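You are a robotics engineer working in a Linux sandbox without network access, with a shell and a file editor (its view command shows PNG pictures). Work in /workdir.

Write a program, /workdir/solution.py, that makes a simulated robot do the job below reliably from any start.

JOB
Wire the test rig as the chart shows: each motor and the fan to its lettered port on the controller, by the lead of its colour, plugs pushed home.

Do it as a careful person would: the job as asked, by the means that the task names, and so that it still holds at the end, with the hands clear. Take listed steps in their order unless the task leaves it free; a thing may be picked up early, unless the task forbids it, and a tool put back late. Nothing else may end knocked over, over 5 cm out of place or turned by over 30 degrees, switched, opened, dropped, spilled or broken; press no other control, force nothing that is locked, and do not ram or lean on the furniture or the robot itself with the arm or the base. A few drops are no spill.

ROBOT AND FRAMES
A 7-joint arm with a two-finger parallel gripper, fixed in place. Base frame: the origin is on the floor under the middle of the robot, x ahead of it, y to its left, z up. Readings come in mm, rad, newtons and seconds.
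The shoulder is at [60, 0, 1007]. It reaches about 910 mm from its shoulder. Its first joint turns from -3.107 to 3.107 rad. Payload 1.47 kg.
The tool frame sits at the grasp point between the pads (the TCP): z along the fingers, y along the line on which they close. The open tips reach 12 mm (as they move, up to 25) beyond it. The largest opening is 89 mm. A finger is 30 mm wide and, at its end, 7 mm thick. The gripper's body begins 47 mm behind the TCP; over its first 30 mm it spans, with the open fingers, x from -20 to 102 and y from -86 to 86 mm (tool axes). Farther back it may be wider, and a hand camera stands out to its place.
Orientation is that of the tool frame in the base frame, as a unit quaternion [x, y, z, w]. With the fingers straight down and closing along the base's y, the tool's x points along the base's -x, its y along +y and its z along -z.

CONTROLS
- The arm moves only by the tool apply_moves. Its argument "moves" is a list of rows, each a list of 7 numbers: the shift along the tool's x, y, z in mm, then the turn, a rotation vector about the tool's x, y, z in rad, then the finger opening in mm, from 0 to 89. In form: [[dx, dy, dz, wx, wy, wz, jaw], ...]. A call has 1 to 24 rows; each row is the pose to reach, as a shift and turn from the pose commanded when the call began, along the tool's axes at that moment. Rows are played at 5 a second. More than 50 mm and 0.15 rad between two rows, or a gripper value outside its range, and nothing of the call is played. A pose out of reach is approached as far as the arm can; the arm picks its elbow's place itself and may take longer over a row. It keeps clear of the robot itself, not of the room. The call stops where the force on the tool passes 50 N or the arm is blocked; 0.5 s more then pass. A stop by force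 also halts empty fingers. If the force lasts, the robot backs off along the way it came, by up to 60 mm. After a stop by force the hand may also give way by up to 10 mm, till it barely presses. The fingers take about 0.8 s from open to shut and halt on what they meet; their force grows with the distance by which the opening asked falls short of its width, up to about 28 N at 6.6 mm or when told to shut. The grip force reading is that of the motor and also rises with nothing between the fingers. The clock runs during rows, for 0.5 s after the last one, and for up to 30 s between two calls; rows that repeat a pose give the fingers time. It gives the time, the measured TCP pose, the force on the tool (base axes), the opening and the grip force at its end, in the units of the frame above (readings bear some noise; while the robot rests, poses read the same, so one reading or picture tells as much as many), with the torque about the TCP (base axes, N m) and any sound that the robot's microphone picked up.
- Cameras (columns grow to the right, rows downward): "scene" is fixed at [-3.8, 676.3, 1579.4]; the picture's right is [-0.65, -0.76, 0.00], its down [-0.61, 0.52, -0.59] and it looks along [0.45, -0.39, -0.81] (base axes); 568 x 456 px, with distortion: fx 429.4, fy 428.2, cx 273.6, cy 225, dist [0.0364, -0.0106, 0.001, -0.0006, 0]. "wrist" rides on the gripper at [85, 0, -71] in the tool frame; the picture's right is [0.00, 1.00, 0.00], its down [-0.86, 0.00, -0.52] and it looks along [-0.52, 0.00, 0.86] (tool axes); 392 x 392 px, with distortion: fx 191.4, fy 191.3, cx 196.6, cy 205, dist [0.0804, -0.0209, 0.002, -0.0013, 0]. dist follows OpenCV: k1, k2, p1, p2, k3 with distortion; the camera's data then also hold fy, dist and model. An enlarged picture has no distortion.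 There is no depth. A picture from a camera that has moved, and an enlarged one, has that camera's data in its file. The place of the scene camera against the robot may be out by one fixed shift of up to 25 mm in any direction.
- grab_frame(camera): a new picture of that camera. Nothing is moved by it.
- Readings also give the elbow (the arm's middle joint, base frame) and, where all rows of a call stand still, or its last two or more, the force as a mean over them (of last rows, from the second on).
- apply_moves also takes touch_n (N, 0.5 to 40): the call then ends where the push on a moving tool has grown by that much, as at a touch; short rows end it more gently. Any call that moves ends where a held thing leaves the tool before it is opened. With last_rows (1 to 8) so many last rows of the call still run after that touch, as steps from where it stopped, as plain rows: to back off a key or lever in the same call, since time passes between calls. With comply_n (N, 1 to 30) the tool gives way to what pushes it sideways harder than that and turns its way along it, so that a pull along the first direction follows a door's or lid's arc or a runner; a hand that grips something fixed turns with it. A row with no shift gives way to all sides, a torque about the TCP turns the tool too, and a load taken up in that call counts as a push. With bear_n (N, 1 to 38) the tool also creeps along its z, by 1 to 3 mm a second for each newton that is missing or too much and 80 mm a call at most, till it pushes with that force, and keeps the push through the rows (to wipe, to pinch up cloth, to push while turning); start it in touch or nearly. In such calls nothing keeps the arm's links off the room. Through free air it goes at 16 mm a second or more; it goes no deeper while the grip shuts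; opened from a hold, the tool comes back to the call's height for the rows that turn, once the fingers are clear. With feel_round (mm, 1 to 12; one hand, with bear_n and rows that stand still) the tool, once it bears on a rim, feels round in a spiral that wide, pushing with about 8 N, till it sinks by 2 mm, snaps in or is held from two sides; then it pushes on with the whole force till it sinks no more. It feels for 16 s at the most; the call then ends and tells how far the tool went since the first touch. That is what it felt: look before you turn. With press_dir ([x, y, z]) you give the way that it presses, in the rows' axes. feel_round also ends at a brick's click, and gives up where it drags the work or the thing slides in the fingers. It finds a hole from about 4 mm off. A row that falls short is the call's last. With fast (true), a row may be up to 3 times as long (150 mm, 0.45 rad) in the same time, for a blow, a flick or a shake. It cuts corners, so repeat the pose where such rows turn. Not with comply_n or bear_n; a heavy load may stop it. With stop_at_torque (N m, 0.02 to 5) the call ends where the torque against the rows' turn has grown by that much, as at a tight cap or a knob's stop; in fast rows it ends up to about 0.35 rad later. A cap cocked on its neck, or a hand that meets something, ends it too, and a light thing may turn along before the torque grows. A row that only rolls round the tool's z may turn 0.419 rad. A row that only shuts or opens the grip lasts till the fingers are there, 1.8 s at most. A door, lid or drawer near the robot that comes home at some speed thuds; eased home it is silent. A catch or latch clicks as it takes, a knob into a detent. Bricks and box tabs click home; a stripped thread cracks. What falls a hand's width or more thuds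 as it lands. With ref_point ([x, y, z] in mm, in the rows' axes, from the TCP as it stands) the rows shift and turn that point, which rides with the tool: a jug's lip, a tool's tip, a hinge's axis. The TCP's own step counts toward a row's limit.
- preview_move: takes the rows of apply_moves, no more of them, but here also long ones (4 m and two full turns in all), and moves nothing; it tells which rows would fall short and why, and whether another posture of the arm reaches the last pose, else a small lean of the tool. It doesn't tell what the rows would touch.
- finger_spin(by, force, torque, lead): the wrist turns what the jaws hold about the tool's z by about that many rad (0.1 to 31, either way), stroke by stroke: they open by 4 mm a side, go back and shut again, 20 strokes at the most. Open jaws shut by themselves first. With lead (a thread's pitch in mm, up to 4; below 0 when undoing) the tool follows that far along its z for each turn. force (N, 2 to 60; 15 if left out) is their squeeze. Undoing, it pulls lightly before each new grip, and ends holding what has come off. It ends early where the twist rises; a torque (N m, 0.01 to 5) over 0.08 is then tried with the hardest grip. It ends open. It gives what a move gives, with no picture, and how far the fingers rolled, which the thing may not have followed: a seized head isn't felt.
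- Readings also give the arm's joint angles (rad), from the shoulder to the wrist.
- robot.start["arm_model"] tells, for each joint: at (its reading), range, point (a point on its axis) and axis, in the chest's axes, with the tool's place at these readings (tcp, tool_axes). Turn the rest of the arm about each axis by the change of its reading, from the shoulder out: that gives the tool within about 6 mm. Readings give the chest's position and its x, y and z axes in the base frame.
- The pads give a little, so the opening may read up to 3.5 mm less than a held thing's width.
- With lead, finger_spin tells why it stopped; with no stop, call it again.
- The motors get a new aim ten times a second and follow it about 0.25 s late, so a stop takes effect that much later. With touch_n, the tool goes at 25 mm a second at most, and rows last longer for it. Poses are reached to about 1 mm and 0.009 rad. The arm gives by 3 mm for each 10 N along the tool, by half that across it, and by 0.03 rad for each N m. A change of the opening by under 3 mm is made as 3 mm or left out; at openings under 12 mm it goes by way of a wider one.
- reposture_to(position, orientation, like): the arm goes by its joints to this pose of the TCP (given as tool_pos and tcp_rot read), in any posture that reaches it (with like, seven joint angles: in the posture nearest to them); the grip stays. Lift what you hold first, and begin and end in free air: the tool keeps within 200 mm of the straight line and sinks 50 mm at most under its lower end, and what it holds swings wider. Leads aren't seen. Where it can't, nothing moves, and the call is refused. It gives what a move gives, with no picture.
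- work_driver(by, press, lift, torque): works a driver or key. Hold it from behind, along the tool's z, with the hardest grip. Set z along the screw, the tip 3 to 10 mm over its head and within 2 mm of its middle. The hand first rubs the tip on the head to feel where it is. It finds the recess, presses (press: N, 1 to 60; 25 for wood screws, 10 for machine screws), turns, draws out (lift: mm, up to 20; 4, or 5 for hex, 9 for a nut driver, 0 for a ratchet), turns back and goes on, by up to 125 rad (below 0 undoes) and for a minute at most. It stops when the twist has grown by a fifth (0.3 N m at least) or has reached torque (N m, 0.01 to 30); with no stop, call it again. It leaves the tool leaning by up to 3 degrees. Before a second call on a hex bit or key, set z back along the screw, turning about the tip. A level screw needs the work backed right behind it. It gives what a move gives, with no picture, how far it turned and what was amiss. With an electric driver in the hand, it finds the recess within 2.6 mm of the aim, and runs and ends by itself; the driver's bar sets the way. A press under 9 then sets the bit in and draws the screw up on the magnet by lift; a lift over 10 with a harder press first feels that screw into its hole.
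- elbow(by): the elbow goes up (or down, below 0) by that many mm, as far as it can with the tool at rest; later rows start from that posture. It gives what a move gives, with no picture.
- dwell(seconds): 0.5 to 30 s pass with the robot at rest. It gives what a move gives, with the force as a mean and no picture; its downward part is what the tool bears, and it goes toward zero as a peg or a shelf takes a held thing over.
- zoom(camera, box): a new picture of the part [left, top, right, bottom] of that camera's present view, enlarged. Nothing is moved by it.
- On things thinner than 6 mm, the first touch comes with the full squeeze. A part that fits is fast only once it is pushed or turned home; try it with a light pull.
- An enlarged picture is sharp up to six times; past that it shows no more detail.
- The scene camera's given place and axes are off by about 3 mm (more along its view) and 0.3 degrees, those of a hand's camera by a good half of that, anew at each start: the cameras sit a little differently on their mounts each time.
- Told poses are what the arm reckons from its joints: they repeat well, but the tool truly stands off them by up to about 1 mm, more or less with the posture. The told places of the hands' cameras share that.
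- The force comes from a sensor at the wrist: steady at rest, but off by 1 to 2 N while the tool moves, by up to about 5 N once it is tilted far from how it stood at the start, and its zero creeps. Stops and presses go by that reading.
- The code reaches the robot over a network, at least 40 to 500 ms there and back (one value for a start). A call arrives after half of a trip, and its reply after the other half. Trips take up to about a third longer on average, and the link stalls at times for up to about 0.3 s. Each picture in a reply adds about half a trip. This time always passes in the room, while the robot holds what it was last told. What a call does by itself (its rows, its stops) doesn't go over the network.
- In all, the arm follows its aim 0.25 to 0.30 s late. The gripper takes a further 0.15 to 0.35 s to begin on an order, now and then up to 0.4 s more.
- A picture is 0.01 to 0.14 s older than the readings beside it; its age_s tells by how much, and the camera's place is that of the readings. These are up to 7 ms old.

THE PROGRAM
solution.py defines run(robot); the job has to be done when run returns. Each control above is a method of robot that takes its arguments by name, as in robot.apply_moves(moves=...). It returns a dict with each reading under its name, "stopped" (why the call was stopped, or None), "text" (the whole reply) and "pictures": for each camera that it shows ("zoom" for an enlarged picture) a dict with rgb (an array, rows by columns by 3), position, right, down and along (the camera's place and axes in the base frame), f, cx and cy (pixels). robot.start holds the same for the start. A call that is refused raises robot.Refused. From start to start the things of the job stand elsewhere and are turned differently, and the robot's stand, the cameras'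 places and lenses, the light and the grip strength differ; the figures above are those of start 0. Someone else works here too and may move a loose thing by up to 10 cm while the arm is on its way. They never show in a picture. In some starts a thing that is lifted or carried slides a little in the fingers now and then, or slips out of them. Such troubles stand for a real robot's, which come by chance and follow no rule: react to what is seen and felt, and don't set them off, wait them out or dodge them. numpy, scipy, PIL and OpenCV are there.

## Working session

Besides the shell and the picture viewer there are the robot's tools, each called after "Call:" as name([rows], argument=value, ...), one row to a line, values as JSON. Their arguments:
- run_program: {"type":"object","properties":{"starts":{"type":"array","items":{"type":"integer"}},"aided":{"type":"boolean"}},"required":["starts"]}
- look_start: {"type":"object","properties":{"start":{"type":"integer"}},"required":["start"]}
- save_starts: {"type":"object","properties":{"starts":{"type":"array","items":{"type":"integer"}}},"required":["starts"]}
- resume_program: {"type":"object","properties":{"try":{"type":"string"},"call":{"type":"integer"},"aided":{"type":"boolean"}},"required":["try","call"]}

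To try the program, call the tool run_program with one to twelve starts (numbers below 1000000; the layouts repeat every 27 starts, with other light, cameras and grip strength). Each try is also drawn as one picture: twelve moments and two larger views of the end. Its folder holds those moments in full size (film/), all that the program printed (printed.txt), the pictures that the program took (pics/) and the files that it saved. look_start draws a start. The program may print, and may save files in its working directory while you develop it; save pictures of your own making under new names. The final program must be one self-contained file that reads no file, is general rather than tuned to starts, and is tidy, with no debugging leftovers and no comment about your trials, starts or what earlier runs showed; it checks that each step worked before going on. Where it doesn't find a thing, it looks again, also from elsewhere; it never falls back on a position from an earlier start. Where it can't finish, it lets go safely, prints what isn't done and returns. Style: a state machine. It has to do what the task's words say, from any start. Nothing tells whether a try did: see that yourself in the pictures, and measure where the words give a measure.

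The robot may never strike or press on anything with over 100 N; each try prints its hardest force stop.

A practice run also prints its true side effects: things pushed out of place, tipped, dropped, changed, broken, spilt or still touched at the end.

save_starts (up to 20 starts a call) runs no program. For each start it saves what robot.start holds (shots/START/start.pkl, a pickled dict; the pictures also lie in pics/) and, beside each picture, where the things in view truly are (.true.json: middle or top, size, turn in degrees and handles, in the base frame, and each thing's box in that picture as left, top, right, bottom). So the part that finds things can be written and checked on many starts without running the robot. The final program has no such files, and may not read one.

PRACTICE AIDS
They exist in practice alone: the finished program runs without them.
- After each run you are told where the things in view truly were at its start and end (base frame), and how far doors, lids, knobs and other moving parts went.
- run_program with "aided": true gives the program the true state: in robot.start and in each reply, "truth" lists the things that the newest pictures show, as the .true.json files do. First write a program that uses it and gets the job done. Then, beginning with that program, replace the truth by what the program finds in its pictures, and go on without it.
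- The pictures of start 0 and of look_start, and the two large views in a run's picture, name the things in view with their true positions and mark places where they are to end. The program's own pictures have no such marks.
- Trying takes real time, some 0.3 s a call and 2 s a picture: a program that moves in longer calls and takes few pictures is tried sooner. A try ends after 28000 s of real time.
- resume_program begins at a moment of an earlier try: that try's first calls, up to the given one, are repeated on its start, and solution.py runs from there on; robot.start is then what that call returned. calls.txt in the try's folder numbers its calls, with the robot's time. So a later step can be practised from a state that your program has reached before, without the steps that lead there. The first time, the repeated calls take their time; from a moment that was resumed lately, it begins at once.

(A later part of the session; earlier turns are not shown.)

```bash
cd /workdir; sed -n 400,760p src/60_job.py
```

```text
                offset = apply(self.rig, point) - tips.mean(0)
                pose = shifted(pose, offset * (1, 1, 0) - way * (8 + np.ptp(tips @ way) / 2))
                stages = [shifted(pose, 60 * UP), pose, shifted(pose, way * (abs(stroke) + 8))]
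                if abs(stroke) > 25 and all(arm.reaches(stage) and clearance(plan, stage, hand_points(0.0)) > 3
                                            for stage in stages):
                    self.go_home()
                    arm.travel(stages[0], jaw=0.0)
                    arm.move(shifted(pose, 15 * UP))
                    arm.move(shifted(pose, -3 * UP), touch=4)
                    arm.shift(2 * UP)
                    arm.shift(stages[2][:3, 3] - pose[:3, 3], touch=12)
                    arm.shift(30 * UP - 5 * way)
                    self.lead.misses.clear()
                    return self.choose
        self.lead.misses.clear()
        raise Setback("the lead cannot be reached")

    def check(self):
        """Look at every seated plug once more: at the end, and when one was heard to come out."""
        self.go_home()
        for socket in self.plan.sockets:
            self.lead = next(lead for lead in self.leads if lead.colour == socket.colour)
            if socket.filled and self.confirm(socket) == self.unplug:
                return self.unplug
        self.arm.popped = False
        return self.choose if self.waiting else self.finish

    def recover(self):
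        """Bring the hand to safety after a setback; a plug that is still held is put down."""
        arm = self.arm
        if self.held is not None and arm.width > 8:
            if abs(self.local(arm.pose[:3, 3])[1] + 25) < 25 and 45 < arm.pose[2, 3] - BENCH_Z < 80:
                arm.shift(-25 * self.rig[:3, 1], step=4)
            return self.put_down
        return self.let_go

    def let_go(self):
        """Lower what the fingers may still hold, open them, and go up."""
        arm = self.arm
        with contextlib.suppress(Setback):
            if self.held is not None and arm.width > 8:
                arm.shift(UP * (BENCH_Z + 28 - arm.pose[2, 3]), touch=4)
        self.held = None
        with contextlib.suppress(Setback):
            arm.move(jaw=max(26.0, arm.jaw))
            arm.shift(-15 * arm.pose[:3, 2])
        arm.rise(SAFE_HEIGHT)
        if self.setbacks > MAX_SETBACKS:
            return self.finish
        if self.plan is None:
            return self.find_rig
        self.plan.fresh[:] = False
        return self.choose

    def finish(self):
        """Take the hand away and tell what is not done."""
        self.arm.rise(SWING_HEIGHT)
        undone = [f"the {lead.colour} lead" for lead in self.leads if not all(socket.home for socket in lead.sockets)]
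        if undone or not self.leads:
            print("Not done:", ", ".join(undone) or "the rig was not found")

    # ------------------------------------------------------------ planning

    def rank(self, lead):
        """Stubborn leads last, a begun one first, then those in front, then those whose loop covers least."""
        left, right = (self.local(socket.place)[0] for socket in lead.sockets)
        others = [self.local(plug[:3, 3]) for other in self.leads if other is not lead and other.empty
                  for plug in other.plugs]
        covered = sum(left - 35 < x < right + 35 and y < 0 for x, y, _ in others)
        depth = max((self.local(plug[:3, 3])[1] for plug in lead.plugs), default=0)
        return lead.rounds // 8, len(lead.empty), depth > 0, covered * (depth <= 0), lead.length

    def least_lean(self, socket):
        """The least pitch of the fingers, in degrees, at which the arm reaches a plug in the socket."""
        centre = socket.place - 12 * self.rig[:3, 1]
        for lean in (4, 8, 12):
            pose = pinch_pose(centre, self.heading(np.pi / 2), np.radians(lean), 0, 26, 7.5, centre[2] - 6)
            if self.arm.reaches(pose, 20):
                return lean
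        return 16

    def grasp_on(self, plug):
        """The best grasp on a plug of the lead in work; it counts as worse for each miss there."""
        grasp = plug_grasp(self.arm, self.plan, plug, self.plan.clutter(self.lead.colour), self.lead.lean)
        misses = sum(np.linalg.norm(miss - plug[:3, 3]) < 20 for miss in self.lead.misses)
        if grasp is None or misses > 2:
            return None
        grasp.cost += 4 * misses
        return grasp

    def spots(self, anchor, side, space, near=None):
        """Places in front of the rig for a plug whose lead comes from the anchor, as (cost, pose), the best first.

        They have this much space round them, and lie near the given point or leave the lead a little slack."""
        places = np.array(list(itertools.product(range(-440, 431, 10), range(-130, -69, 10), [6])))
        span = side * (places[:, 0] - self.local(anchor)[0])
        slack = self.lead.length - span
        if near is None:
            costs = np.maximum((slack - 110) / 60, (110 - slack) / 8)
        else:
            costs = abs(places[:, 0] - self.local(near)[0]) / 60 + np.maximum(50 - slack, 0) / 8
            costs += np.maximum(100 - span, 0) / 8
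            costs[abs(span) > self.lead.length - 25] = np.inf
        room = self.plan.sample(self.plan.room(self.lead.colour), places)
        costs += abs(places[:, 1] - FRONT_LANE) / 20 + np.maximum(space - room, 0) * 9 / space
        heading = self.heading(0 if side > 0 else np.pi)
        spots = [(costs[index], make_pose(turn(UP * heading), apply(self.rig, places[index])))
                 for index in np.argsort(costs) if costs[index] < np.inf]
        return [(cost, spot) for cost, spot in spots
                if self.arm.reaches(make_pose(tool_rotation(heading, 0.12), spot[:3, 3] + 22 * UP), 15)]

    def landing(self, spot, height):
        """Tool pose at which the far plug hangs this high over the spot, turned so that it will fall flat."""
        arm, options = self.arm, []
        for heading in np.radians(np.arange(0, 360, 10)):
            pose = arm.pose
            for _ in range(3):
                reach, facing = hanging(pose[:3, :3] @ self.held[:3, :3], self.lead.length)
                pose = arm.stance(apply(spot, [14, 0, height]) - reach - pose[:3, :3] @ self.held[:3, 3], heading)
            flat = facing @ spot[:3, 0]
            flat = abs(flat) if on_side(self.held) else -flat * np.sign(self.held[2, 2])
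            options.append((arm.excess(pose, 10) - flat, pose))
        return min(options, key=lambda option: option[0])[1]

    def flexing(self, side):
        """Tool poses that hold the lead nearly taut toward one side, bent either way behind the plug, and that way."""
        plug, way = self.arm.pose @ self.held, self.rig[:3, :3] @ unit([side, -0.2, 0])
        boot = self.anchor + self.rig[:3, :3] @ [0, -33, 20] + way * (self.lead.length - 70)
        spins = (turn(UP * (bearing(way) + bend - bearing(plug[:3, 0]))) @ plug[:3, :3] for bend in (0.7, -0.7))
        return [make_pose(spin, boot + 20 * spin[:, 0]) @ inverse(self.held) for spin in spins], way

    def resting_place(self):
        """Tool pose that sets the held plug on the bench close by, with its nose away from the lead.

        A plug that is held by its faces is tipped over, each time the other way where there is room for that."""
        arm, lead, hand = self.arm, self.lead, hand_points(28.0)
        side, here = -1 if self.socket is lead.sockets[0] else 1, arm.pose[:3, 3]
        spots = self.spots(here if self.anchor is None else self.anchor, side, 30, here + 40 * side * self.rig[:3, 0])
        tip = -0.82 * side * (-1) ** lead.rolls
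        tips = ((0, tip), (10, -tip), (20, 0)) if on_side(self.held) else ((0, 0),)
        options = [(cost + handicap + 3 * abs(swing), spot @ make_pose(turn(swing * UP)), roll)
                   for cost, spot in spots for handicap, roll in tips for swing in (0, -0.5, 0.5, -0.8, 0.8, -1.1, 1.1)]
        flips = [make_pose(turn([angle, 0, 0])) @ inverse(self.held) for angle in np.arange(4) * np.pi / 2]
        upright = min(flips, key=lambda flip: flip[2, 2])
        for _, spot, roll in sorted(options, key=lambda option: option[0]):
            pose = spot @ make_pose(turn([roll, 0, 0]), 3 * on_side(self.held) * UP) @ upright
            pose = shifted(pose, UP * max(0, BENCH_Z + 1 - apply(pose, hand)[:, 2].min()))
            stages = (pose, shifted(pose, -30 * pose[:3, 2]), make_pose(tool_rotation(bearing(spot[:3, 0])), pose[:3, 3]))
            if all(arm.reaches(stage, 10) for stage in stages) and clearance(self.plan, pose, hand) > 8:
                return pose
        raise Setback("there is no place to put the plug")

    def entry(self, gap):
        """Tool pose that holds the plug in line with its socket, gap mm short of home."""
        plug = make_pose(turn(UP * self.heading(np.pi / 2)), self.socket.place - (12 + gap) * self.rig[:3, 1])
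        poses = [plug @ make_pose(turn([angle, 0, 0])) @ inverse(self.held) for angle in (0, np.pi)]
        return min(poses, key=lambda pose: pose[2, 2])

    def insertable(self):
        """Whether the plug sits well enough in the fingers, and the hand has room to push it home."""
        pose = self.entry(0)
        hand = self.local(apply(pose, hand_points(26.0))) - self.local(self.socket.place) * (0, 1, 0)
        return (self.held[2, 3] < 27 and abs(self.held[2, 1]) < 0.14 and pose[2, 2] < -0.9 and self.arm.reaches(pose, 8)
                and box_distance(hand, self.plan.fixtures()).min() > 1)

    # ------------------------------------------------------------ looking

    def go_home(self):
        """Bring the empty hand over the front of the bench, with the elbow up."""
        place = apply(self.rig, [self.local(self.arm.shoulder)[0], FRONT_LANE + 30, SWING_HEIGHT])
        self.arm.swing(self.arm.stance(place, self.heading(np.pi / 2)))

    def refresh(self, tile):
        """Paint a tile of the plan anew, unless nothing was touched since it was last seen."""
        if self.plan.fresh[self.plan.cells(tile)].mean() < 0.9:
            points = apply(self.rig, corners((*tile, 0, 0)))
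            eye = apply(self.rig, [np.mean(tile[:2]), 0.6 * np.mean(tile[2:]), 400])
            self.arm.swing(self.arm.viewpoint(points, eye))
            self.plan.paint(self.arm.look(points), tile)

    def locate(self):
        """Find the loose plugs of the lead in work, looking first where they were last."""
        lead = self.lead
        places = np.array([self.local(plug[:3, 3]) for plug in lead.plugs] or [np.zeros(3)])
        if len(lead.empty) == 2:
            for tile in TILES if places[:, 1].max() > 35 else TILES[:3]:
                self.refresh(tile)
        for tile in sorted(TILES, key=lambda tile: box_distance(places, [(*tile, -999, 999)]).min()):
            if len(self.plan.plugs(lead.colour)) < len(lead.empty):
                self.refresh(tile)
        lead.plugs = self.plan.plugs(lead.colour)[:len(lead.empty)]

    def sight_plug(self, plug, doubt):
        """Look closely at a loose plug within doubt mm of this pose; it may lie on its side or on other leads."""
        lifts = (0, 8, 18) if doubt > 5 else (0,)
        extent = apply(plug, corners((-18 - doubt, 22 + doubt, -9 - doubt, 9 + doubt, 0, 0)))
        view = self.arm.look(np.vstack([extent, extent + lifts[-1] * UP]))
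        mask = view.outline_boxes(self.rig, np.add(self.plan.fixtures(), (-1, 1, -1, 1, 0, 1)))
        body = view.outline(apply(plug, self.lead.parts[0].vertices))
        if np.sum(body & mask) > 0.5 * np.sum(body):
            return plug
        guesses = []
        for rolls, handicap in (((0, 90), 0), ((30, -30, 60, -60), 0.1)):
            for lift, roll in itertools.product(lifts[:2 if handicap else 3], np.radians(rolls)):
                guess = plug @ make_pose(turn([roll, 0, 0]))
                rise = lift + half_height(guess) - half_height(plug)
                guesses.append((shifted(guess, rise * UP), handicap + lift / 200))
        pose = Outline(view, self.lead.parts, mask=mask).find_plug(
            guesses, doubt, ((2, 15), (1, 21), (0, 12)), (2, 2, 2, 0.1, 0.1, 0.1))
        if pose is None:
            raise Setback("the plug is not where it was")
        return pose

    def sight_held(self):
        """Look at the plug between the fingers and note how it sits there; it may have slid or pivoted."""
        arm = self.arm
        view = arm.look(apply(arm.pose @ self.held, corners((-17, 24, -10, 10, 0, 0))))
        across = 2 if on_side(self.held) else 1
        front, flank = apply(inverse(self.held), [16, 0, TIP])[0] + 1, (4.5 if across == 2 else 7.5)
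        pads = [np.r_[-40, front, np.roll([*span, -20, 20], 2 * across - 2)] for span in ((-20, -flank), (flank, 20))]
        pivots = np.radians((0, -12, 12, -24, 24, -38, 38, -52, 52) if self.held[0, 0] > 0 else (0,))
        guesses = [(arm.pose @ self.held @ make_pose(turn(pivot * np.eye(3)[across])),
                    0.05 * bool(pivot) + abs(pivot) / 12) for pivot in pivots]
        pose = Outline(view, self.lead.parts, pads).find_plug(
            guesses, 8, ((across, 6), (0, 12), (3 - across, 3)), (1, 1, 1, 0.1, 0.1, 0.05))
        if pose is None:
            raise Setback("the plug does not show between the fingers")
        self.held = inverse(arm.pose) @ pose

    def face(self, socket, side):
        """Look down at a socket from the front, side mm to its right; more steeply if it is near the robot."""
        arm = self.arm
        for pitch, back, height in ((22, 80, 150), (17, 70, 160), (14, 70, 180), (12, 70, 210)):
            rotation = tool_rotation(self.heading(np.pi / 2), np.radians(pitch))
            eye = socket.place + self.rig[:3, :3] @ [side, -back, height]
            pose = make_pose(rotation, eye - rotation @ arm.mount[:3, 3])
            if arm.reaches(pose, 20):
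                break
        near = abs(self.local(arm.pose[:3, 3]) - self.local(pose[:3, 3]))[1:].max() < 15
        (arm.move if near else arm.travel)(pose)
        return arm.look(socket.place + corners((-20, 20, -34, 12, 0, 0)) @ self.rig[:3, :3].T)

    def sight_socket(self, socket):
        """Fix the socket's place by two looks."""
        lines = [(UP[None] / 0.6, [(BENCH_Z + SOCKET_HEIGHT) / 0.6])]
        for side in (-30, 30):
            view = self.face(socket, side)
            spot, score = match_socket(view, self.rig, socket, (6, 9))
            if score < 0.55:
                raise Setback("the socket does not show")
            across = linalg.null_space(unit(spot - view.origin)[None]).T / 0.2
            lines.append((across, across @ spot))
        socket.place = np.linalg.lstsq(*map(np.concatenate, zip(*lines)), rcond=None)[0]

    def sight_seated(self, socket):
        """Pose of the plug in a socket, or None."""
        guess = make_pose(turn(UP * self.heading(np.pi / 2)), socket.place - 14.5 * self.rig[:3, 1])
        for side in (0, 30, -30):
            outline = Outline(self.face(socket, side), self.lead.parts[:1], [(-22, -12, -4, 4, -4, 4)])
            pose = outline.find_plug([(guess, 0)], 4, ((2, 6),), (1, 0.7, 0.7, 0.02, 0.02, 0.03))
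            if pose is not None:
                return pose
        return None

    def confirm(self, socket):
        """Note whether the socket holds its plug and whether that is home; gives the state that follows.

        The pull of its lead can cock a latched plug a little, which is let pass if reseating does not mend it."""
        socket.filled = True
        plug = self.sight_seated(socket)
        socket.filled = plug is not None
        leeway = 1.5 if socket.reseats < 2 else 2.3
        socket.home = socket.filled and (socket.place - plug[:3, 3]) @ self.rig[:3, 1] < 12 + leeway
        if socket.filled and not socket.home and socket.reseats < MAX_RESEATS and self.lead.rounds < MAX_ROUNDS:
            socket.reseats += 1
            return self.unplug
        return self.choose

    # ------------------------------------------------------------ feeling

    def hover(self, plug, height):
        """Bring the open fingers this high over the best grasp on the plug, and give that grasp."""
        grasp = plug_grasp(self.arm, self.plan, plug, self.plan.clutter(self.lead.colour), self.lead.lean)
        if grasp is None:
            raise Setback("there is no room for the fingers")
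        self.arm.move(grasp.above(max(height, 30)), grasp.above(height), jaw=grasp.opening)
        return grasp

    def descend(self, grasp, depth):
        """Lower the fingers round a plug until they touch the bench, or to this depth under the grasp."""
        arm = self.arm
        if arm.move(grasp.above(3), touch=5) or arm.move(shifted(grasp.pose, -depth * UP), step=1, touch=4):
            if arm.pose[2, 3] > grasp.pose[2, 3] + 6:
                raise Setback("the fingers met something")
            arm.shift(0.6 * UP)

    def close_on(self, plug):
        """Shut the fingers on the plug, and on nothing else."""
        arm = self.arm
        arm.move(jaw=0.0)
        held = inverse(arm.pose) @ plug
        if not (8 if on_side(held) else 14) < arm.width < abs(held[1, 1:3]) @ (18, 12) + 2.5:
            raise Setback("the fingers did not close on the plug alone")
        held[1, 3] = 0
        self.held = held

    def set_down(self, pose):
        """Lower the held plug to the bench at this tool pose, let go of it, and go up."""
        arm = self.arm
        if arm.move(pose, touch=4):
            arm.shift(1.5 * UP)
        arm.move(jaw=28.0)
        self.lead.plugs.append(pose @ self.held)
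        self.held = None
        arm.shift(-30 * pose[:3, 2], step=15)
        arm.move(arm.stance(arm.raised(arm.pose, SAFE_HEIGHT)[:3, 3], heading_and_lean(pose[:3, :3])[0]))

    def push(self, aim):
        """Push the plug in until it snaps, giving way sideways and feeling round once if it meets the rim.

        Backs off and tells so if it does not go in."""
        arm, axes, into = self.arm, self.rig[:3, :3], self.rig[:3, 1]
        arm.move(shifted(self.entry(13), aim * UP), step=15)
        idle, felt = arm.force, False
        arm.shift(9 * into, step=3)
        for steps_left in reversed(range(16)):
            if "snap" in arm.reply["text"]:
                return True
            short = (self.entry(0) - arm.measured)[:3, 3] @ into
            load = (arm.force - idle) @ axes
            blocked = short > 7.6 or (short > 5.8 and load[1] < -12)
            if (blocked and felt) or load[1] < -21 or short < -3 or not steps_left:
                break
            if blocked:
                arm.feel_in(into)
                felt = True
            else:
                arm.shift(2.5 * into + axes @ np.clip(load * (0.2, 0, 0.2), -1, 1))
        arm.move(shifted(arm.measured, (short - 15) * into), step=4)
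        return False


def run(robot):
    job = Job(robot)
    state = job.find_rig
    while state:
        try:
            state = state()
        except (Setback, robot.Refused, *MISFITS):
            job.setbacks += 1
            state = job.let_go if state in (job.recover, job.put_down) else job.recover
```

```bash
cd /workdir; cat src/20_rig.py src/30_plug.py src/35_map.py; cat dev/ed.py dev/x_wedge.py
```

```text
# ---------------------------------------------------------------- the rig

@dataclass
class Socket:
    """A socket on the controller or on a device; place is the middle of its mouth."""
    place: np.ndarray
    square: bool
    on_controller: bool
    colour: str = ""
    filled: bool = False
    home: bool = False
    reseats: int = 0


def rig_pose(x, y, heading, z=BENCH_Z):
    """Pose of a rig whose sockets are entered along the heading."""
    return make_pose(turn(UP * (heading - np.pi / 2)), (x, y, z))


def face_frame(rig, point):
    """Axes at a point of the rig's front: x to the right, y up."""
    return make_pose(np.column_stack([rig[:3, 0], UP, -rig[:3, 1]]), point)


def find_rig(view):
    """Rough pose of the rig from one picture, and how well it fits (1 at best)."""
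    colour = log_colour(cv2.GaussianBlur(view.rgb, (0, 0), 0.7)) - bench_colour(view.rgb)
    dark = ramp(colour[..., 2], -0.1, -0.3) * ramp(colour[..., 1], 0.02, 0.16) * ~view.hidden
    foreign = np.maximum(ramp(colour[..., 1], 0.08, 0.18), ramp(colour[..., 2], -0.55, -0.9)) * ~view.hidden
    devices = rig_boxes()[2:]

    def misfit(guess):
        pose = rig_pose(guess[0], guess[1], guess[2] / 200)
        box = view.outline_boxes(pose, [CONTROLLER])
        rest = view.outline_boxes(pose, devices) & ~box
        rim = view.outline_boxes(pose, [(-320, 406, -14, 84, 0, 60), (-122, 122, -14, 84, 0, 76)])
        rim &= ~(box | rest)
        parts = (dark[box & ~view.hidden], foreign[rest & ~view.hidden], 1 - foreign[rim & ~view.hidden])
        if min(len(part) for part in parts) < 150:
            return 0.0
        return -np.prod([part.mean() for part in parts]) ** (1 / 3)

    step = 5.0
    xs, ys = np.arange(-500, 1100, step), np.arange(-1000, 1000, step)
    grid = np.stack([*np.meshgrid(xs, ys), np.full((len(ys), len(xs)), BENCH_Z + 62)], -1)
    pixels = view.project(grid).astype(np.float32)
    top_dark, top_foreign = (cv2.remap(layer.astype(np.float32), pixels, None, cv2.INTER_LINEAR)
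                             for layer in (dark, foreign))
    offsets = np.stack([*np.meshgrid(*[np.arange(-80, 81) * step] * 2), np.zeros((161, 161))], -1)
    guesses = []
    for heading in np.radians(np.arange(-120, 121, 4)):
        x, y, _ = np.moveaxis(apply(inverse(rig_pose(0, 0, heading, 0)), offsets), -1, 0)
        row = abs(y - 35) < 25
        masks = (row & (abs(x) < 100), row & (abs(x[..., None] - DEVICE_XS).min(-1) < 20),
                 (abs(abs(y - 35) - 100) < 15) & (abs(x - 40) < 330))
        box, rest, rim = (cv2.filter2D(layer, -1, (mask / mask.sum()).astype(np.float32))
                          for layer, mask in zip((top_dark, top_foreign, top_foreign), masks))
        ahead = grid[..., :2] @ level(heading)[:2]
        score = box * rest * (1 - rim) * ((ahead > 340) & (np.linalg.norm(grid[..., :2], axis=-1) < 850))
        best = np.unravel_index(np.argmax(score), score.shape)
        guesses.append((score[best], xs[best[1]], ys[best[0]], heading * 200))
    fits = []
    for _, *guess in sorted(guesses, reverse=True)[:4]:
        simplex = np.array(guess) + np.vstack([np.zeros(3), np.eye(3) * 15])
        fits.append(optimize.minimize(misfit, guess, method="Nelder-Mead", options={
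            "initial_simplex": simplex, "xatol": 0.5, "fatol": 1e-3, "maxfev": 120}))
    fit = min(fits, key=lambda result: result.fun)
    return rig_pose(fit.x[0], fit.x[1], fit.x[2] / 200), -fit.fun


def match_socket(view, rig, socket, search):
    """Where a socket's mouth shows on the plane of the rig's front, and how well it matches."""
    step = 0.2
    half = np.array([4.6, 4.6] if socket.square else [7.5, 3.9])
    frame = face_frame(rig, socket.place)
    model_xs, model_ys = (np.arange(-count, count + 1) * step for count in ((half + 2.5) / step).astype(int))
    xs, ys = (np.arange(-count, count + 1) * step for count in ((half + 2.5 + search) / step).astype(int))
    colours, seen = view.rectify(frame, xs, ys)
    shade = np.sqrt(colours.mean(-1))
    shade[~seen] = np.median(shade)
    beyond = np.maximum(abs(model_xs) - half[0], abs(model_ys[:, None]) - half[1])
    tones = (0.0, 1.0, 0.25) if socket.on_controller else (0.0, 0.6, 1.0)
    model = np.select([beyond < -0.85, beyond < 0], tones[:2], tones[2]).astype(np.float32)
    scales = np.linalg.norm(view.project(apply(frame, np.eye(3)[:2])) - view.project(socket.place), axis=1)
    blur = 0.7 / scales / step
    model = cv2.GaussianBlur(model, (0, 0), blur[0], sigmaY=blur[1], borderType=cv2.BORDER_REPLICATE)
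    scores = cv2.matchTemplate(shade, model, cv2.TM_CCOEFF_NORMED)
    peak = np.array(np.unravel_index(np.argmax(scores), scores.shape))
    weights = np.maximum(scores - scores.max() + 0.05, 0)
    weights[np.linalg.norm(np.indices(scores.shape) - peak[:, None, None], axis=0) > 1.5 / step] = 0
    row, column = (ndimage.center_of_mass(weights) - (np.array(scores.shape) - 1) / 2) * step
    return apply(frame, [column, row, 0]), float(scores.max())


def read_sign(view, rig, socket):
    """Shape of the lettering that names a socket, and the log colour that it is printed on."""
    span, heights = (18, (12, 32)) if socket.on_controller else (16, (-39, -22.5))
    colours, _ = view.rectify(face_frame(rig, socket.place),
                              np.arange(-span, span, 0.25), np.arange(*heights, 0.25))
    ground = np.median(log_colour(colours).reshape(-1, 3), 0)
    shade = colours.mean(-1)
    ink = shade - np.median(np.hstack([shade[:, :8], shade[:, -8:]]), 1, keepdims=True)
    ink = cv2.GaussianBlur(np.maximum(ink * np.sign(ink.sum()), 0), (0, 0), 1.0)
    ink = ramp(ink / np.percentile(ink, 96), 0.35, 0.65)
    middle = np.array(ndimage.center_of_mass(ink))
    spread = np.sqrt((ink * (np.indices(ink.shape) - middle[:, None, None]) ** 2).sum((1, 2)) / ink.sum())
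    samples = np.array(np.meshgrid(*[np.linspace(-2.2, 2.2, 28)] * 2, indexing="ij"))
    shape = ndimage.map_coordinates(ink, middle[:, None, None] + samples * spread[:, None, None], order=1)
    shape = ndimage.gaussian_filter(shape, 1.0)
    return unit((shape - shape.mean()).ravel()), ground


def aligned(rig, sockets):
    """The rig's pose, set right by the places of its sockets."""
    xs, ys, _ = apply(inverse(rig), [socket.place for socket in sockets]).T
    slope, offset = np.polyfit(xs, ys, 1)
    shifts = xs[[socket.on_controller for socket in sockets]] - PORT_XS
    if abs(ys - slope * xs - offset).max() > 5 or np.ptp(shifts) > 4:
        raise Setback("the sockets are not in a row")
    return rig @ make_pose(turn(UP * np.arctan(slope)), (shifts.mean(), offset + slope * shifts.mean(), 0))


def read_rig(rig, views):
    """The rig's true pose and its sockets, each with the colour of the lead that belongs in it."""
    sockets, sources = [], []
    for x in DEVICE_XS + PORT_XS:
        place = apply(rig, [x, 0, SOCKET_HEIGHT])
        view = min(views, key=lambda candidate: abs((candidate.origin - place) @ rig[:3, 0]))
        kinds = [Socket(place, square, x in PORT_XS) for square in (False, True)]
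        (spot, score), socket = max(((match_socket(view, rig, kind, (12, 16)), kind) for kind in kinds),
                                    key=lambda pair: pair[0][1])
        if score < 0.55:
            raise Setback("a socket was not seen")
        ray = spot - view.origin
        socket.place = spot + ray * (BENCH_Z + SOCKET_HEIGHT - spot[2]) / ray[2]
        sockets.append(socket)
        sources.append(view)
    rig = aligned(rig, sockets)
    shapes, grounds = map(np.array, zip(*(read_sign(view, rig, socket) for view, socket in zip(sources, sockets))))
    likeness = shapes[:5] @ shapes[5:].T
    pairings = sorted((likeness[range(5), ports].sum(), ports) for ports in itertools.permutations(range(5))
                      if all(device.square == sockets[5 + port].square for device, port in zip(sockets, ports)))
    if len(pairings) < 2 or pairings[-1][0] - pairings[-2][0] < 0.25:
        raise Setback("the lettering was not read")
    hues = grounds[:5, :2] - [bench_colour(view.rgb)[:2] for view in sources[:5]]
    colours = optimize.linear_sum_assignment(((hues[:, None] - list(CHROMA.values())) ** 2).sum(-1))[1]
    for device, port, colour in zip(sockets, pairings[-1][1], colours):
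        device.colour = sockets[5 + port].colour = list(CHROMA)[colour]
    return rig, sockets


# ---------------------------------------------------------------- fitting outlines

@dataclass
class Part:
    """A convex piece of a thing: the hull of the vertices, grown by the radius."""
    vertices: np.ndarray
    radius: float = 0.0
    colour: str = ""

    @property
    def box(self):
        return np.column_stack([self.vertices.min(0) - self.radius, self.vertices.max(0) + self.radius]).ravel()

    def contour(self, eye):
        """Points along the outline as seen from the eye, the outward direction at each, and its weight."""
        middle = self.vertices.mean(0)
        sight = unit(middle - eye)
        rays = self.vertices - eye
        flat = rays @ linalg.null_space(sight[None]) / (rays @ sight)[:, None]
        ring = self.vertices[cv2.convexHull(flat.astype(np.float32) * 1000, returnPoints=False).ravel()]
        samples = []
        for start, end in zip(ring, np.roll(ring, 1, axis=0)):
            normal = np.cross(end - start, unit(start - eye))
            count = int(np.linalg.norm(normal) / 0.8)
            normal = unit(normal) * np.sign(normal @ (start - middle))
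            if count > 2:
                points = np.linspace(start, end, count + 1)[1:-1] + normal * self.radius
                samples += [[*point, *normal, count ** -0.5] for point in points]
        return np.reshape(samples, (-1, 7))


def plug_parts(colour, square):
    tip, wide, high = (22, 3.15, 3.15) if square else (21, 6, 2.5)
    shoulder = corners((tip - 1, tip - 1, -wide, wide, -high, high))
    return [Part(corners((-10.8, 10.8, -7.8, 7.8, -4.8, 4.8)), 1.2, colour),
            Part(corners((12, tip - 1, -wide, wide, -high, high))),
            Part(np.vstack([shoulder, corners((tip, tip, 1 - wide, wide - 1, 1 - high, high - 1))]))]


def finger_parts(opening):
    parts = []
    for side, (inner, outer, length, tip) in itertools.product((-1, 1), ((0, 2, 15, 23), (2, 7, 16, 24))):
        span = side * (opening / 2 + np.array([inner, outer]))
        rounded = [corners((-length + cut, length - cut, *span, -14, tip - 1 + cut)) for cut in (0, 1)]
        parts.append(Part(np.vstack(rounded), 0, "black"))
    return parts


class Outline:
    """Fits the outline of a thing to a picture.

    Screens are boxes in the thing's axes that hide what is behind them. Masked pixels are left out,
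    and so are those of a lead of another bright colour, which may cross in front."""

    step = 0.1

    def __init__(self, view, parts, screens=(), mask=False):
        self.view, self.parts, self.screens = view, parts, list(screens)
        smooth, bench = cv2.GaussianBlur(view.rgb, (0, 0), 0.8), bench_colour(view.rgb)
        self.colour = log_colour(smooth) - bench
        self.shades = np.sqrt((smooth + 4) / np.exp(bench[2]))
        self.covers = {part.colour: tint(self.colour, part.colour).astype(np.float32) for part in parts if part.colour}
        foreign = np.any([tint(self.colour, name) > 0.9 for name in CHROMA if name not in ("white", *self.covers)], 0)
        self.mask = cv2.dilate(cv2.morphologyEx(foreign.astype(np.uint8), cv2.MORPH_OPEN, disc(3)), disc(5)) | mask

    def profiles(self, pose, reach, blur):
        """For points on the outline: how a change of pose moves each along its normal, its weight,
        the contrast along that normal, and how far the part's colour ends there."""
        eye = apply(inverse(pose), self.view.origin)
        places = np.arange(-round(reach / self.step), round(reach / self.step) + 1) * self.step
        found = []
        for part in self.parts:
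            samples = part.contour(eye)
            sight = samples[:, None, :3] + unit(eye - samples[:, :3])[:, None] * np.geomspace(0.3, 30, 14)[:, None]
            others = self.screens + [other.box for other in self.parts if other is not part]
            samples = samples[box_distance(sight, others).min(1, initial=1) > 0]
            points, normals = samples[:, :3], samples[:, 3:6]
            if not len(points):
                continue
            pixels = self.view.project(apply(pose, points[:, None] + places[:, None] * normals[:, None]))
            pixels = pixels.astype(np.float32)
            shades = cv2.remap(self.shades, pixels, None, cv2.INTER_LINEAR)
            slope = ndimage.gaussian_filter1d(shades, blur / self.step, axis=1, order=1, mode="nearest")
            contrast = np.linalg.norm(slope, axis=-1) * max(blur, 0.25) / self.step * 2.5
            ending = np.full(contrast.shape, 0.5)
            if part.colour:
                covered = cv2.remap(self.covers[part.colour], pixels, None, cv2.INTER_LINEAR)
                ending = ndimage.correlate1d(covered, np.repeat([1, 0, -1], (6, 7, 6)) / 6, mode="nearest")
            masked = cv2.remap(self.mask, pixels, None, cv2.INTER_NEAREST) > 0
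            weights = samples[:, 6] * np.where(masked[:, len(places) // 2], 0.1, 1)
            contrast *= self.view.inside(pixels, 4 + 3 * blur) & ~masked
            found.append((np.hstack([normals, np.cross(points, normals)]), weights, contrast, ending))
        return places, *map(np.concatenate, zip(*found))

    def search(self, pose, reach, turns):
        """The best of the pose's turned variants, shifted across the line of sight by up to reach."""
        results = []
        for vector in turns:
            variant = pose @ make_pose(turn(vector))
            places, slopes, weights, contrast, ending = self.profiles(variant, 1.5 * reach + 1, 0.3)
            busy = np.tanh(ndimage.uniform_filter1d(contrast, 25) / 0.12)
            strength = np.tanh(contrast / 0.12) * (1 + ending) - 0.7 * busy
            across = linalg.null_space(apply(inverse(variant), self.view.origin)[None]).T
            shifts = np.array(list(itertools.product(np.arange(-reach, reach + 0.1, 0.25), repeat=2))) @ across
            columns = np.round((shifts @ slopes[:, :3].T - places[0]) / self.step).astype(int)
            scores = strength[np.arange(len(weights)), columns] @ weights / weights.sum()
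            scores -= 0.03 * np.linalg.norm(shifts, axis=1) / reach + 0.1 * np.linalg.norm(vector)
            results.append((scores.max(), variant @ make_pose(position=shifts[np.argmax(scores)])))
        return max(results, key=lambda result: result[0])[1]

    def refine(self, pose, spread):
        """The pose drawn onto the nearest edges, and the share of the outline that has one.

        spread tells how far it may be off along and about its own axes."""
        stiffness = np.diag(1 / np.square(spread))
        start, change = pose, np.zeros(6)
        for reach in (0.9, 0.7, 0.5, 0.4, 0.35):
            places, slopes, weights, contrast, ending = self.profiles(pose, reach + 1, 0.1)
            best = np.argmax(contrast * (1.2 + ending) * np.exp(-0.5 * (places / reach) ** 2), axis=1)
            peak = contrast[np.arange(len(best)), best]
            bump = np.maximum(contrast - 0.6 * peak[:, None], 0) * (abs(places - places[best, None]) < 0.45) + 1e-9
            offsets, sure = bump @ places / bump.sum(1), ramp(peak, 0.03, 0.12)
            update = np.zeros(6)
            for tolerance in np.geomspace(reach, reach / 3, 4):
                trust = weights * sure / (1 + ((offsets - slopes @ update) / tolerance) ** 2) / 0.2 ** 2
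                update = np.linalg.solve(slopes.T * trust @ slopes + stiffness,
                                         slopes.T * trust @ offsets - stiffness @ change)
            change += update
            pose = start @ make_pose(turn(change[3:]), change[:3])
        return pose, np.average(sure * (abs(offsets - slopes @ update) < 0.25), weights=weights)

    def shows_colour(self, pose):
        """Whether much of the first part is nearer to its own colour than to that of any other lead."""
        chroma = self.colour[self.view.outline(apply(pose, self.parts[0].vertices)) & (self.mask == 0)][:, :2]
        nearest = np.linalg.norm(chroma[:, None] - 0.8 * np.array(list(CHROMA.values())), axis=-1).argmin(1)
        return np.sum(nearest == list(CHROMA).index(self.parts[0].colour)) > 0.35 * len(chroma)

    def fit_plug(self, pose, reach, swings, spread):
        """Pose of a plug near the given one, and how well it matches.

        swings are the turns to try, in order, as (axis, degrees either way)."""
        for axis, swing in swings:
            angles = np.radians(np.arange(-swing, swing + 1, 3 if axis else 6))
            pose = self.search(pose, reach, np.outer(angles, np.eye(3)[axis]))
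            reach = min(reach, 3)
        pose, match = self.refine(pose, spread)
        return pose, match * self.shows_colour(pose)

    def find_plug(self, guesses, reach, swings, spread):
        """The best fit that any of the guesses leads to, or None; each is a pose and its handicap."""
        best, best_match = None, 0.63
        for guess, handicap in guesses:
            if best_match + handicap < 0.88:
                pose, match = self.fit_plug(guess, reach, swings, spread)
                if match - handicap > best_match:
                    best, best_match = pose, match - handicap
        return best


# ---------------------------------------------------------------- the plan of the bench

def patch(*boxes):
    """Points spread over flat boxes (x0, x1, y0, y1)."""
    return np.array([point for x0, x1, y0, y1 in boxes for point in itertools.product(
        np.linspace(x0, x1, int((x1 - x0) / 3.5) + 1), np.linspace(y0, y1, int((y1 - y0) / 3.5) + 1))])


class Plan:
    """The bench from above in rig axes, one cell to the mm, pieced together from pictures."""

    xs = np.arange(BENCH[0], BENCH[1] + 40.0)
    ys = np.arange(BENCH[2] - 60, BENCH[3] + 0.0)

    def __init__(self, rig, sockets):
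        self.rig, self.sockets = rig, sockets
        self.colour = np.zeros((len(self.ys), len(self.xs), 3), np.float32)
        self.known = np.zeros(self.colour.shape[:2], bool)
        self.fresh = self.known.copy()
        self.bulk = self.heights = None

    def cells(self, box):
        return (slice(*np.searchsorted(self.ys, box[2:4])), slice(*np.searchsorted(self.xs, box[0:2])))

    def sample(self, layer, points):
        column = np.clip(np.round(points[..., 0] - self.xs[0]).astype(int), 0, len(self.xs) - 1)
        row = np.clip(np.round(points[..., 1] - self.ys[0]).astype(int), 0, len(self.ys) - 1)
        return layer[row, column]

    def fixtures(self):
        """Boxes of the rig and of the plugs that sit in it."""
        seats = [apply(inverse(self.rig), socket.place)[0] for socket in self.sockets if socket.filled]
        return rig_boxes() + [(x - 9, x + 9, -33, 0, 34, 46) for x in seats]

    def paint(self, view, box):
        """Take the part of the bench within the box from this picture."""
        rows, columns = self.cells(box)
        frame = shifted(self.rig, 5 * UP)
        colours, seen = view.rectify(frame, self.xs[columns], self.ys[rows])
        shadow = view.outline_boxes(self.rig, np.add(self.fixtures(), (-3, 3, -1.5, 3, 0, 2)))
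        free = view.rectify(frame, self.xs[columns], self.ys[rows], shadow)[1]
        colours = (log_colour(colours) - bench_colour(view.rgb)) * free[..., None]
        self.colour[rows, columns][seen] = colours[seen]
        self.known[rows, columns] |= seen
        self.fresh[rows, columns] |= seen
        self.bulk = self.find_bulk()
        self.heights = self.find_heights()

    def find_bulk(self):
        """Mask of the large things that stand on the bench, such as the chart."""
        foreign = (np.linalg.norm(self.colour[..., :2], axis=-1) > 0.15) | (self.colour[..., 2] < -0.8)
        foreign[self.ys < BENCH[2] + 5] = False
        solid = cv2.morphologyEx((foreign | ~self.known).astype(np.uint8), cv2.MORPH_CLOSE, disc(1))
        core = cv2.morphologyEx(solid, cv2.MORPH_OPEN, disc(18))
        return (cv2.dilate(core, disc(5)) > 0) & (solid > 0) & (self.ys[:, None] > BENCH[2])

    def find_heights(self):
        """Height of all that the hand has to keep clear of; large things are taken to be steep."""
        padded = np.pad(self.bulk, 1, mode="edge")
        heights = np.minimum(ndimage.distance_transform_edt(padded, sampling=(2, 8))[1:-1, 1:-1], 280)
        heights[self.ys < 150] = np.minimum(heights[self.ys < 150], 50)
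        heights[:, self.xs > BENCH[1]] = 1000
        for box in self.fixtures():
            heights[self.cells(box)] = np.maximum(heights[self.cells(box)], box[5])
        return heights.astype(np.float32)

    def layer(self, name):
        """How far each cell shows the colour. The fringe of a blue thing would pass for white."""
        cover = tint(self.colour, name).astype(np.float32) * ~self.bulk
        if name == "white":
            cover *= 1 - cv2.dilate(tint(self.colour, "blue").astype(np.float32), disc(2))
        cover[self.ys < BENCH[2] - (2 if name in ("white", "black") else 25)] = 0
        return cover

    def clutter(self, name):
        """How far each cell is taken up by a lead of another colour."""
        return np.max([self.layer(other) for other in CHROMA if other != name], 0)

    def room(self, name):
        """Distance of each cell from the leads of other colours."""
        return ndimage.distance_transform_edt(cv2.blur(self.clutter(name), (5, 5)) < 0.4)

    def cable(self, name):
        """Mask of what shows of a lead, short of the bench's pale edge."""
        return (cv2.blur(self.layer(name), (3, 3)) > 0.5) & self.fresh & (self.ys[:, None] > BENCH[2] + 20)

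    def snags(self, name):
        """Places where a lead runs up to a large thing, under whose edge it may be caught."""
        gap = ndimage.distance_transform_edt(~self.bulk)
        pieces, count = ndimage.label(self.cable(name) & (gap > 3), np.ones((3, 3)))
        long = 1 + np.flatnonzero(ndimage.maximum(gap, pieces, np.arange(1, count + 1)) > 40)
        rows, columns = np.nonzero(np.isin(pieces, long) & (gap < 8))
        return np.column_stack([self.xs[columns], self.ys[rows], np.zeros(len(rows))])

    def chart_foot(self, place):
        """The chart's front corner near a place and the way along its foot from there, or None."""
        inward = -np.sign(place[0])
        mask = self.bulk & self.fresh & (self.ys[:, None] > 0) & (abs(self.xs - place[0]) < 200)
        front = np.column_stack([self.xs, self.ys[mask.argmax(0)], 0 * self.xs])[mask.any(0)]
        inner = front[inward * (front[:, 0] - place[0]) > 50]
        if len(inner) < 100:
            return None
        slope, offset = stats.siegelslopes(inner[:, 1], inner[:, 0])
        foot = front[abs(front[:, :2] @ (-slope, 1) - offset) < 4]
        return (foot[np.argmin(inward * foot[:, 0])], inward * unit([1, slope, 0])) if len(foot) > 100 else None

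    def plugs(self, name):
        """Poses of the loose plugs of a colour in the fresh part of the plan, the likeliest first."""
        own, black, white = self.layer(name), tint(self.colour, "black"), tint(self.colour, "white")
        core = (cv2.blur(own, (11, 11)) > 0.72) & self.fresh & (self.ys[:, None] > BENCH[2] - 10)
        rows, columns = np.nonzero(core[::2, ::2])
        spots = np.column_stack([self.xs[2 * columns], self.ys[2 * rows]])
        headings = np.radians(np.arange(0, 360, 6))
        spins = np.array([turn(UP * heading)[:2, :2] for heading in headings])

        def mean(layer, *boxes):
            offsets = np.einsum("hij,pj->hpi", spins, patch(*boxes))
            return self.sample(layer, spots[:, None, None] + offsets).mean(-1)

        flanks = mean(own, (-10.5, 10.5, -8, -8), (-10.5, 10.5, 8, 8))
        body = mean(own, (-10.5, 10.5, -5.5, 5.5)) * (0.75 + 0.25 * flanks)
        around = mean(own, (-12, 12, -15, -15), (-12, 12, 15, 15), (-16, -16, -10, 10),
                      (16, 16, 8, 12), (16, 16, -12, -8))
        tail, nose = mean(black, (-18.5, -15, -1.75, 1.75)), mean(white, (15, 18.5, -1.75, 1.75))
        scores = body * (1 - around) * (0.25 + 0.5 * tail + 0.25 * nose)
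        found = []
        while scores.size and scores.max() > 0.5 and len(found) < 4:
            spot, heading = np.unravel_index(np.argmax(scores), scores.shape)
            found.append(self.rig @ make_pose(turn(UP * headings[heading]), (*spots[spot], 6)))
            scores[np.linalg.norm(spots - spots[spot], axis=1) < 16] = 0
        return found
C,R,P,M,A,G,J=['/workdir/src/'+f for f in('10_core.py','20_rig.py','30_plug.py','35_map.py','40_arm.py','50_grasp.py','60_job.py')]
T='/workdir/dev/trace.py'
def sub(f,a,b,cnt=1):
    s=open(f).read(); assert s.count(a)>=1,(f,a); open(f,'w').write(s.replace(a,b) if cnt==0 else s.replace(a,b,cnt))
def between(f,a,b,new):
    s=open(f).read(); i=s.index(a); j=s.index(b,i) if b else len(s); open(f,'w').write(s[:i]+new+s[j:])
import pickle
def run(robot):
    robot.start={**robot.start,**robot.grab_frame(camera='wrist')}
    j=Job(robot); arm=j.arm; arm.jaw=0.0
    d=pickle.load(open('/workdir/runs/041_start99/fit060.pkl','rb'))
    j.rig=rig_pose(620,-135,0.0)
    j.held=inverse(d['tool'])@d['pose']; arm.pose=d['tool']
    j.socket=Socket(d['pose'][:3,3]+j.rig[:3,:3]@[0.5,52.1,-30.4],False,False,'yellow')
    j.lead=Lead('yellow',[j.socket]*2)
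    axes,into=j.rig[:3,:3],j.rig[:3,1]
    def st(tag):
        e=j.entry(0); m=arm.measured
        nose=(apply(m@j.held,[21,0,0])-apply(e@j.held,[21,0,0]))@axes
        log(tag,'t',arm.reply['time'],'tcp',np.round((m-e)[:3,3]@axes,1),'nose',np.round(nose,1),'rot',np.round(np.degrees(rotvec(m[:3,:3]@e[:3,:3].T)@axes),1),'F',np.round((arm.force-idle)@axes,1),'M',np.round(np.array(arm.reply['moment'])@axes,2),'SNAP'*('snap' in arm.reply['text']),(arm.reply['stopped'] or '')[:160])
    for off in OFFS:
        log('--- off',off); off=axes@[off[0],0,off[1]]
        arm.move(shifted(j.entry(13),off),step=15); idle=arm.force; st('pre')
        arm.shift(9*into,step=3); st('in')
        felt=False
        for k in range(12):
            if 'snap' in arm.reply['text']: break
            short=(j.entry(0)-arm.measured)[:3,3]@into; load=(arm.force-idle)@axes
            blocked=short>7.6 or (short>5.8 and load[1]<-12)
            if (blocked and felt) or load[1]<-24: break
            if blocked: arm.feel_in(into); felt=True; st('feel')
            if blocked and 'snap' not in arm.reply['text']:
                nose=apply(j.held,[19,0,0]); e=j.entry(0)
                arm.move(shifted(e,apply(arm.measured,nose)-apply(e,nose))); st('level')
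            elif blocked: pass
            else: arm.shift(2.5*into+axes@np.clip(load*(0.2,0,0.2),-1,1)); st('step')
        short=(j.entry(0)-arm.measured)[:3,3]@into
        arm.move(shifted(arm.measured,(short-20)*into),step=4); st('back')
OFFS=[(0,.5),(1,-1),(2,.5),(1.5,2),(0,-2),(-2.5,-2),(1,0),(0.5,-1),(2,-1.5),(0,2.5)]
```

```bash
cd /workdir; ls runs | tail -20; sed -n 708,722p runs/041_start88/calls.txt | cut -c1-400; cat dev/x_boot.py | head -40; cat dev/rt.py
```

```text
040_start80
040_start81
040_start82
040_start83
040_start84
040_start87
041_start131
041_start85
041_start86
041_start88
041_start89
041_start90
041_start91
041_start92
041_start93
041_start94
041_start98
041_start99
042_start99
043_start99
708 1128.4 s apply_moves
709 1134.8 s apply_moves
710 1135.7 s apply_moves
711 1137.1 s apply_moves
712 1138.5 s apply_moves
713 1140.8 s apply_moves
714 1141.9 s apply_moves
715 1142.8 s apply_moves
716 1143.6 s apply_moves
717 1144.5 s apply_moves
718 1145.4 s apply_moves
719 1147.3 s reposture_to
720 1149.0 s apply_moves
721 1149.8 s apply_moves
722 1150.9 s apply_moves
def boot(robot,origin,heading,filled,lens):
    """A job for a resumed moment."""
    robot.start={**robot.start,**robot.grab_frame(camera='wrist')}
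    j=Job(robot); j.arm.lens_error=np.array(lens); j.arm.jaw=26.0
    j.rig=rig_pose(*origin,np.radians(heading))
    xs={'red':(-275,40),'green':(-190,-80),'blue':(80,190),'yellow':(-40,275),'white':(0,365)}
    S=[Socket(apply(j.rig,[x,0,40]),c=='white',abs(x)<100,c,x in filled,x in filled) for c in xs for x in xs[c]]
    S.sort(key=lambda s:j.local(s.place)[0])
    j.leads=[Lead(c,[s for s in S if s.colour==c]) for c in CHROMA]
    j.plan=Plan(j.rig,S); j.survey()
    return j
import pickle
_log=open('log.txt','w',buffering=1)
def log(*a): print(*a,file=_log)
np.set_printoptions(suppress=True,precision=2,linewidth=200)
def dump(view):
    d=dict(view.__dict__); d['rgb']=d['rgb'].astype(np.uint8); return d
def save(name,obj): pickle.dump(obj,open(name+'.pkl','wb'))
def J(a,tag=''): log(tag,'t',a.reply['time'],'q',a.reply['joint angles'],'strain',np.round(a.strain(a.pose),2),'err',np.round(a.measured[:3,3]-a.pose[:3,3],1),'F',a.force,'w',a.width)
```

```bash
cd /workdir; cat dev/trace.py; cat dev/odd.sh dev/brief.sh dev/show.sh; awk 'length>120 {print FILENAME": "FNR}' src/*.py
```

```text
import traceback as _tb
_views=[]
_cur=['']
_jl=open('joints.txt','w',buffering=1)
JOB=[None]
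def _fmt(p,job=None):
    q=inverse(JOB[0].rig)@p
    return '(%.1f %.1f %.1f h%.0f u%.0f r%.0f)'%(*q[:3,3],np.degrees(bearing(q[:3,0])),np.degrees(np.arcsin(np.clip(q[2,0],-1,1))),np.degrees(np.arctan2(q[2,1],q[2,2])))
def _pack(view):
    d=dump(view); d['rgb']=cv2.imencode('.png',d['rgb'])[1]; d['hidden']=None; return d
def _wrap(cls,name):
    def deco(f):
        old=getattr(cls,name)
        def new(self,*a,**k): return f(old,self,*a,**k)
        new.__name__=name; setattr(cls,name,new)
    return deco
_ms=[]
@_wrap(Outline,'fit_plug')
def _(old,self,*a):
    r=old(self,*a); _ms.append(r); return r
@_wrap(Outline,'find_plug')
def _(old,self,guesses,*a):
    _ms.clear(); res=old(self,guesses,*a); guess=guesses[0][0]
    pose,m=max(_ms,key=lambda r:r[1]+(r[0] is res)); n=len(_views); _views.append(0); j=JOB[0]
    save('fit%03d'%n,dict(mask=np.packbits(self.mask),view=_pack(self.view),guess=guess,parts=[(p.vertices,p.radius,p.colour) for p in self.parts],args=a,screens=self.screens,pose=pose,seen=m,tool=j.arm.pose))
    r=inverse(j.arm.pose)@pose
    kind='seat' if len(self.parts)==1 else 'held' if self.screens else 'look'
    log('   fit%03d'%n,kind,'%.2f'%m,_fmt(pose),'moved',np.round((inverse(guess)@pose)[:3,3],1),'intool',np.round(r[:3,3],1),'pitch %.1f roll %.1f'%(np.degrees(np.arctan2(r[2,0],r[0,0])),np.degrees(np.arcsin(r[2,1]))))
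    return res
@_wrap(Outline,'refine')
def _(old,self,guess,*a):
    pose,m=old(self,guess,*a)
    if self.parts[0].colour=='black': log('   lens',(inverse(JOB[0].arm.pose)@pose)[:3,3],'%.2f'%m)
    return pose,m
_match=match_socket
def match_socket(view,rig,socket,search):
    spot,score=_match(view,rig,socket,search)
    if search[0]<10 and score<.8: log('   socket',apply(inverse(rig),spot),'%.2f'%score)
    return spot,score
@_wrap(Arm,'note')
def _(old,self,reply):
    if reply.get('stopped') and 'as was asked' not in reply['stopped'] and 'it sank' not in reply['stopped'] or 'heard' in reply['text'] and 'snap' not in reply['text'] or 'out of reach' in reply['text']:
        log('   !!',reply['time'],reply.get('stopped'),[l[:150] for l in reply['text'].split('\n') if 'heard' in l or 'out of reach' in l])
    old(self,reply)
    j=JOB[0]
    print(reply['time'],_cur[0],*reply['joint angles'],'|',*np.round(self.measured[:3,3]),'|',*np.round(self.strain(self.measured),2),'|',*reply['elbow'],'|',*reply['tcp_rot'],file=_jl)
    if j and _push: _push.append((round(float(-self.force@j.rig[:3,1])),round(float((j.entry(0)-self.measured)[:3,3]@j.rig[:3,1]),1)))
    elif np.linalg.norm(self.force)>12: log('   FORCE',reply['time'],self.force)
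    return reply
_push=[]; _felt=[]
@_wrap(Arm,'feel_in')
def _(old,self,d): _felt.append(0); return old(self,d)
@_wrap(Job,'push')
def _(old,self,offset):
    _push.append(0)
    t0=self.arm.reply['time']; _felt.clear()
    try: r=old(self,offset)
    finally: p=_push[2:]+['t%.0f'%(self.arm.reply['time']-t0)]; _push.clear()
    e=self.rig[:3,:3].T@(self.arm.measured-self.entry(0))[:3,3]
    log('   PUSH','HIT' if r else 'MISS','snap' in self.arm.reply['text'],self.lead.colour,'socket',np.round(self.local(self.socket.place),1),'aim',offset,'felt'*len(_felt),'err',np.round(e,1),'F',np.round(self.arm.force@self.rig[:3,:3]),p)
    return r
@_wrap(Job,'close_on')
def _(old,self,p):
    try: old(self,p)
    finally: log('   width',self.arm.width,'tool',_fmt(self.arm.pose))
@_wrap(Job,'__init__')
def _(old,self,robot): old(self,robot); JOB[0]=self
_plans=[]
def _state(old,self):
    _cur[0]=old.__name__
    log('%.0f'%self.arm.reply['time'],old.__name__.upper(),self.lead.colour if self.lead else '')
    try: r=old(self)
    except Exception as e:
        log('   SETBACK',repr(e)[:200],'' if isinstance(e,Setback) else _tb.format_exc()); raise
    if old.__name__ in('choose','survey','push_back') and self.plan is not None:
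        cv2.imwrite('plan%02d.jpg'%len(_plans),np.clip(np.exp(self.plan.colour[::-1,:,2:]+np.stack([self.plan.colour[::-1,:,1]-.35,0*self.plan.colour[::-1,:,0],self.plan.colour[::-1,:,0]+.17],-1)-(self.plan.colour[::-1,:,:2].sum(-1,keepdims=True))/3)*150,0,255).astype(np.uint8)); _plans.append(0)
    if old.__name__=='choose' and self.lead:
        g=self.grasp_on(self.plug) if r==self.pick else None
        log('   plan%02d'%(len(_plans)-1),self.lead.colour,[_fmt(p) for p in self.lead.plugs],*(['take',_fmt(self.plug),'cost %.1f'%g.cost,'firm' if g.firm else 'weak','to %d'%self.local(self.socket.place)[0],{'hoist':'RELAY','draw_clear':'SNAG','tug':'TUG'}.get(self.errand.__name__,'')] if g else []))
    if old.__name__=='lay': log('   spot',_fmt(self.lead.plugs[0]))
    return r
for _n in 'find_rig calibrate read_rig survey choose pick draw_clear tug push_back unhook hoist lay pay_out insert release put_down straighten unplug rake check recover let_go finish'.split(): _wrap(Job,_n)(_state)

@_wrap(Arm,'travel')
def _(old,self,*a,**k):
    import sys
    if sys._getframe(2).f_code.co_name=='swing': log('   !! reposture refused')
    return old(self,*a,**k)
MAX_SETBACKS=14

@_wrap(Plan,'chart_foot')
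def _(old,self,p):
    r=old(self,p); log('   foot',r and (r[0],round(np.degrees(bearing(r[1]))))); return r
#!/bin/bash
# only the rounds that were not plain
/workdir/dev/brief.sh "$@" | grep -vE '^FIND_RIG CALIBRATE READ_RIG SURVEY$' | grep -vE 'n[12] \([^)]*\) [0-9.]+ firm to -?[0-9]+( RELAY HOIST spot\([^)]*\))?( w1[89]\.[0-9])? HITf?$' | grep -vE 'n1  CHECK FINISH$' | cut -c1-${W:-300}
#!/bin/bash
# compact log: states on one line per round
for r in "$@"; do echo "== $r"; python3 - "$r" <<'P'
import sys,re
out='';
for l in open(f'/workdir/runs/{sys.argv[1]}/log.txt'):
    l=l.rstrip(); w=l.split()
    if not w: continue
    if re.match(r'\d+ [A-Z_]+',l):
        if w[1]=='CHOOSE': out+='\n'+w[0]
        elif w[1] not in('PICK','PAY_OUT','RELEASE','INSERT','LAY'): out+=' '+w[1]
    elif w[0].startswith('plan'):
        m=re.search(r'take \((\S+) (\S+) \S+ (h\S+).*cost (.*)',l)
        out+=' %s %s n%d '%(w[0][4:],w[1],l.split(']')[0].count('('))+('(%d %d %s) %s'%(float(m[1]),float(m[2]),m[3],m[4].strip()) if m else '')
    elif w[0]=='PUSH': out+=' '+w[1]+'f'*('felt' in l)+('' if w[1]=='HIT' and w[2]=='True' else ' '+l[l.index('aim'):])
    elif w[0]=='width' and not 17<float(w[1])<18.7: out+=' w'+w[1]
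    elif w[0]=='spot': out+=' spot(%s %s)'%(w[1][1:-2],w[2][:-2])
    elif w[0] in('SETBACK','!!','FORCE','unwind'): out+=' <'+' '.join(w[1:]).replace('Setback(','').replace('None ','').replace('out of reach, approached as far as the arm can','OOR')[:80]+'>'
    elif w[0].startswith('fit') and w[1] in('held','seat') and float(w[2])<.8: out+=' [%s %s %s]'%tuple(w[:3])
print(out.strip())
P
done
#!/bin/bash
awk -v a=$2 -v b=$3 '/^[0-9]+ [A-Z]/{t=$1} t>=a&&t<b' /workdir/runs/$1/log.txt | sed 's/  */ /g' | grep -v "${5:-zzzz}" | cut -c1-${4:-175}
src/60_job.py: 547
```

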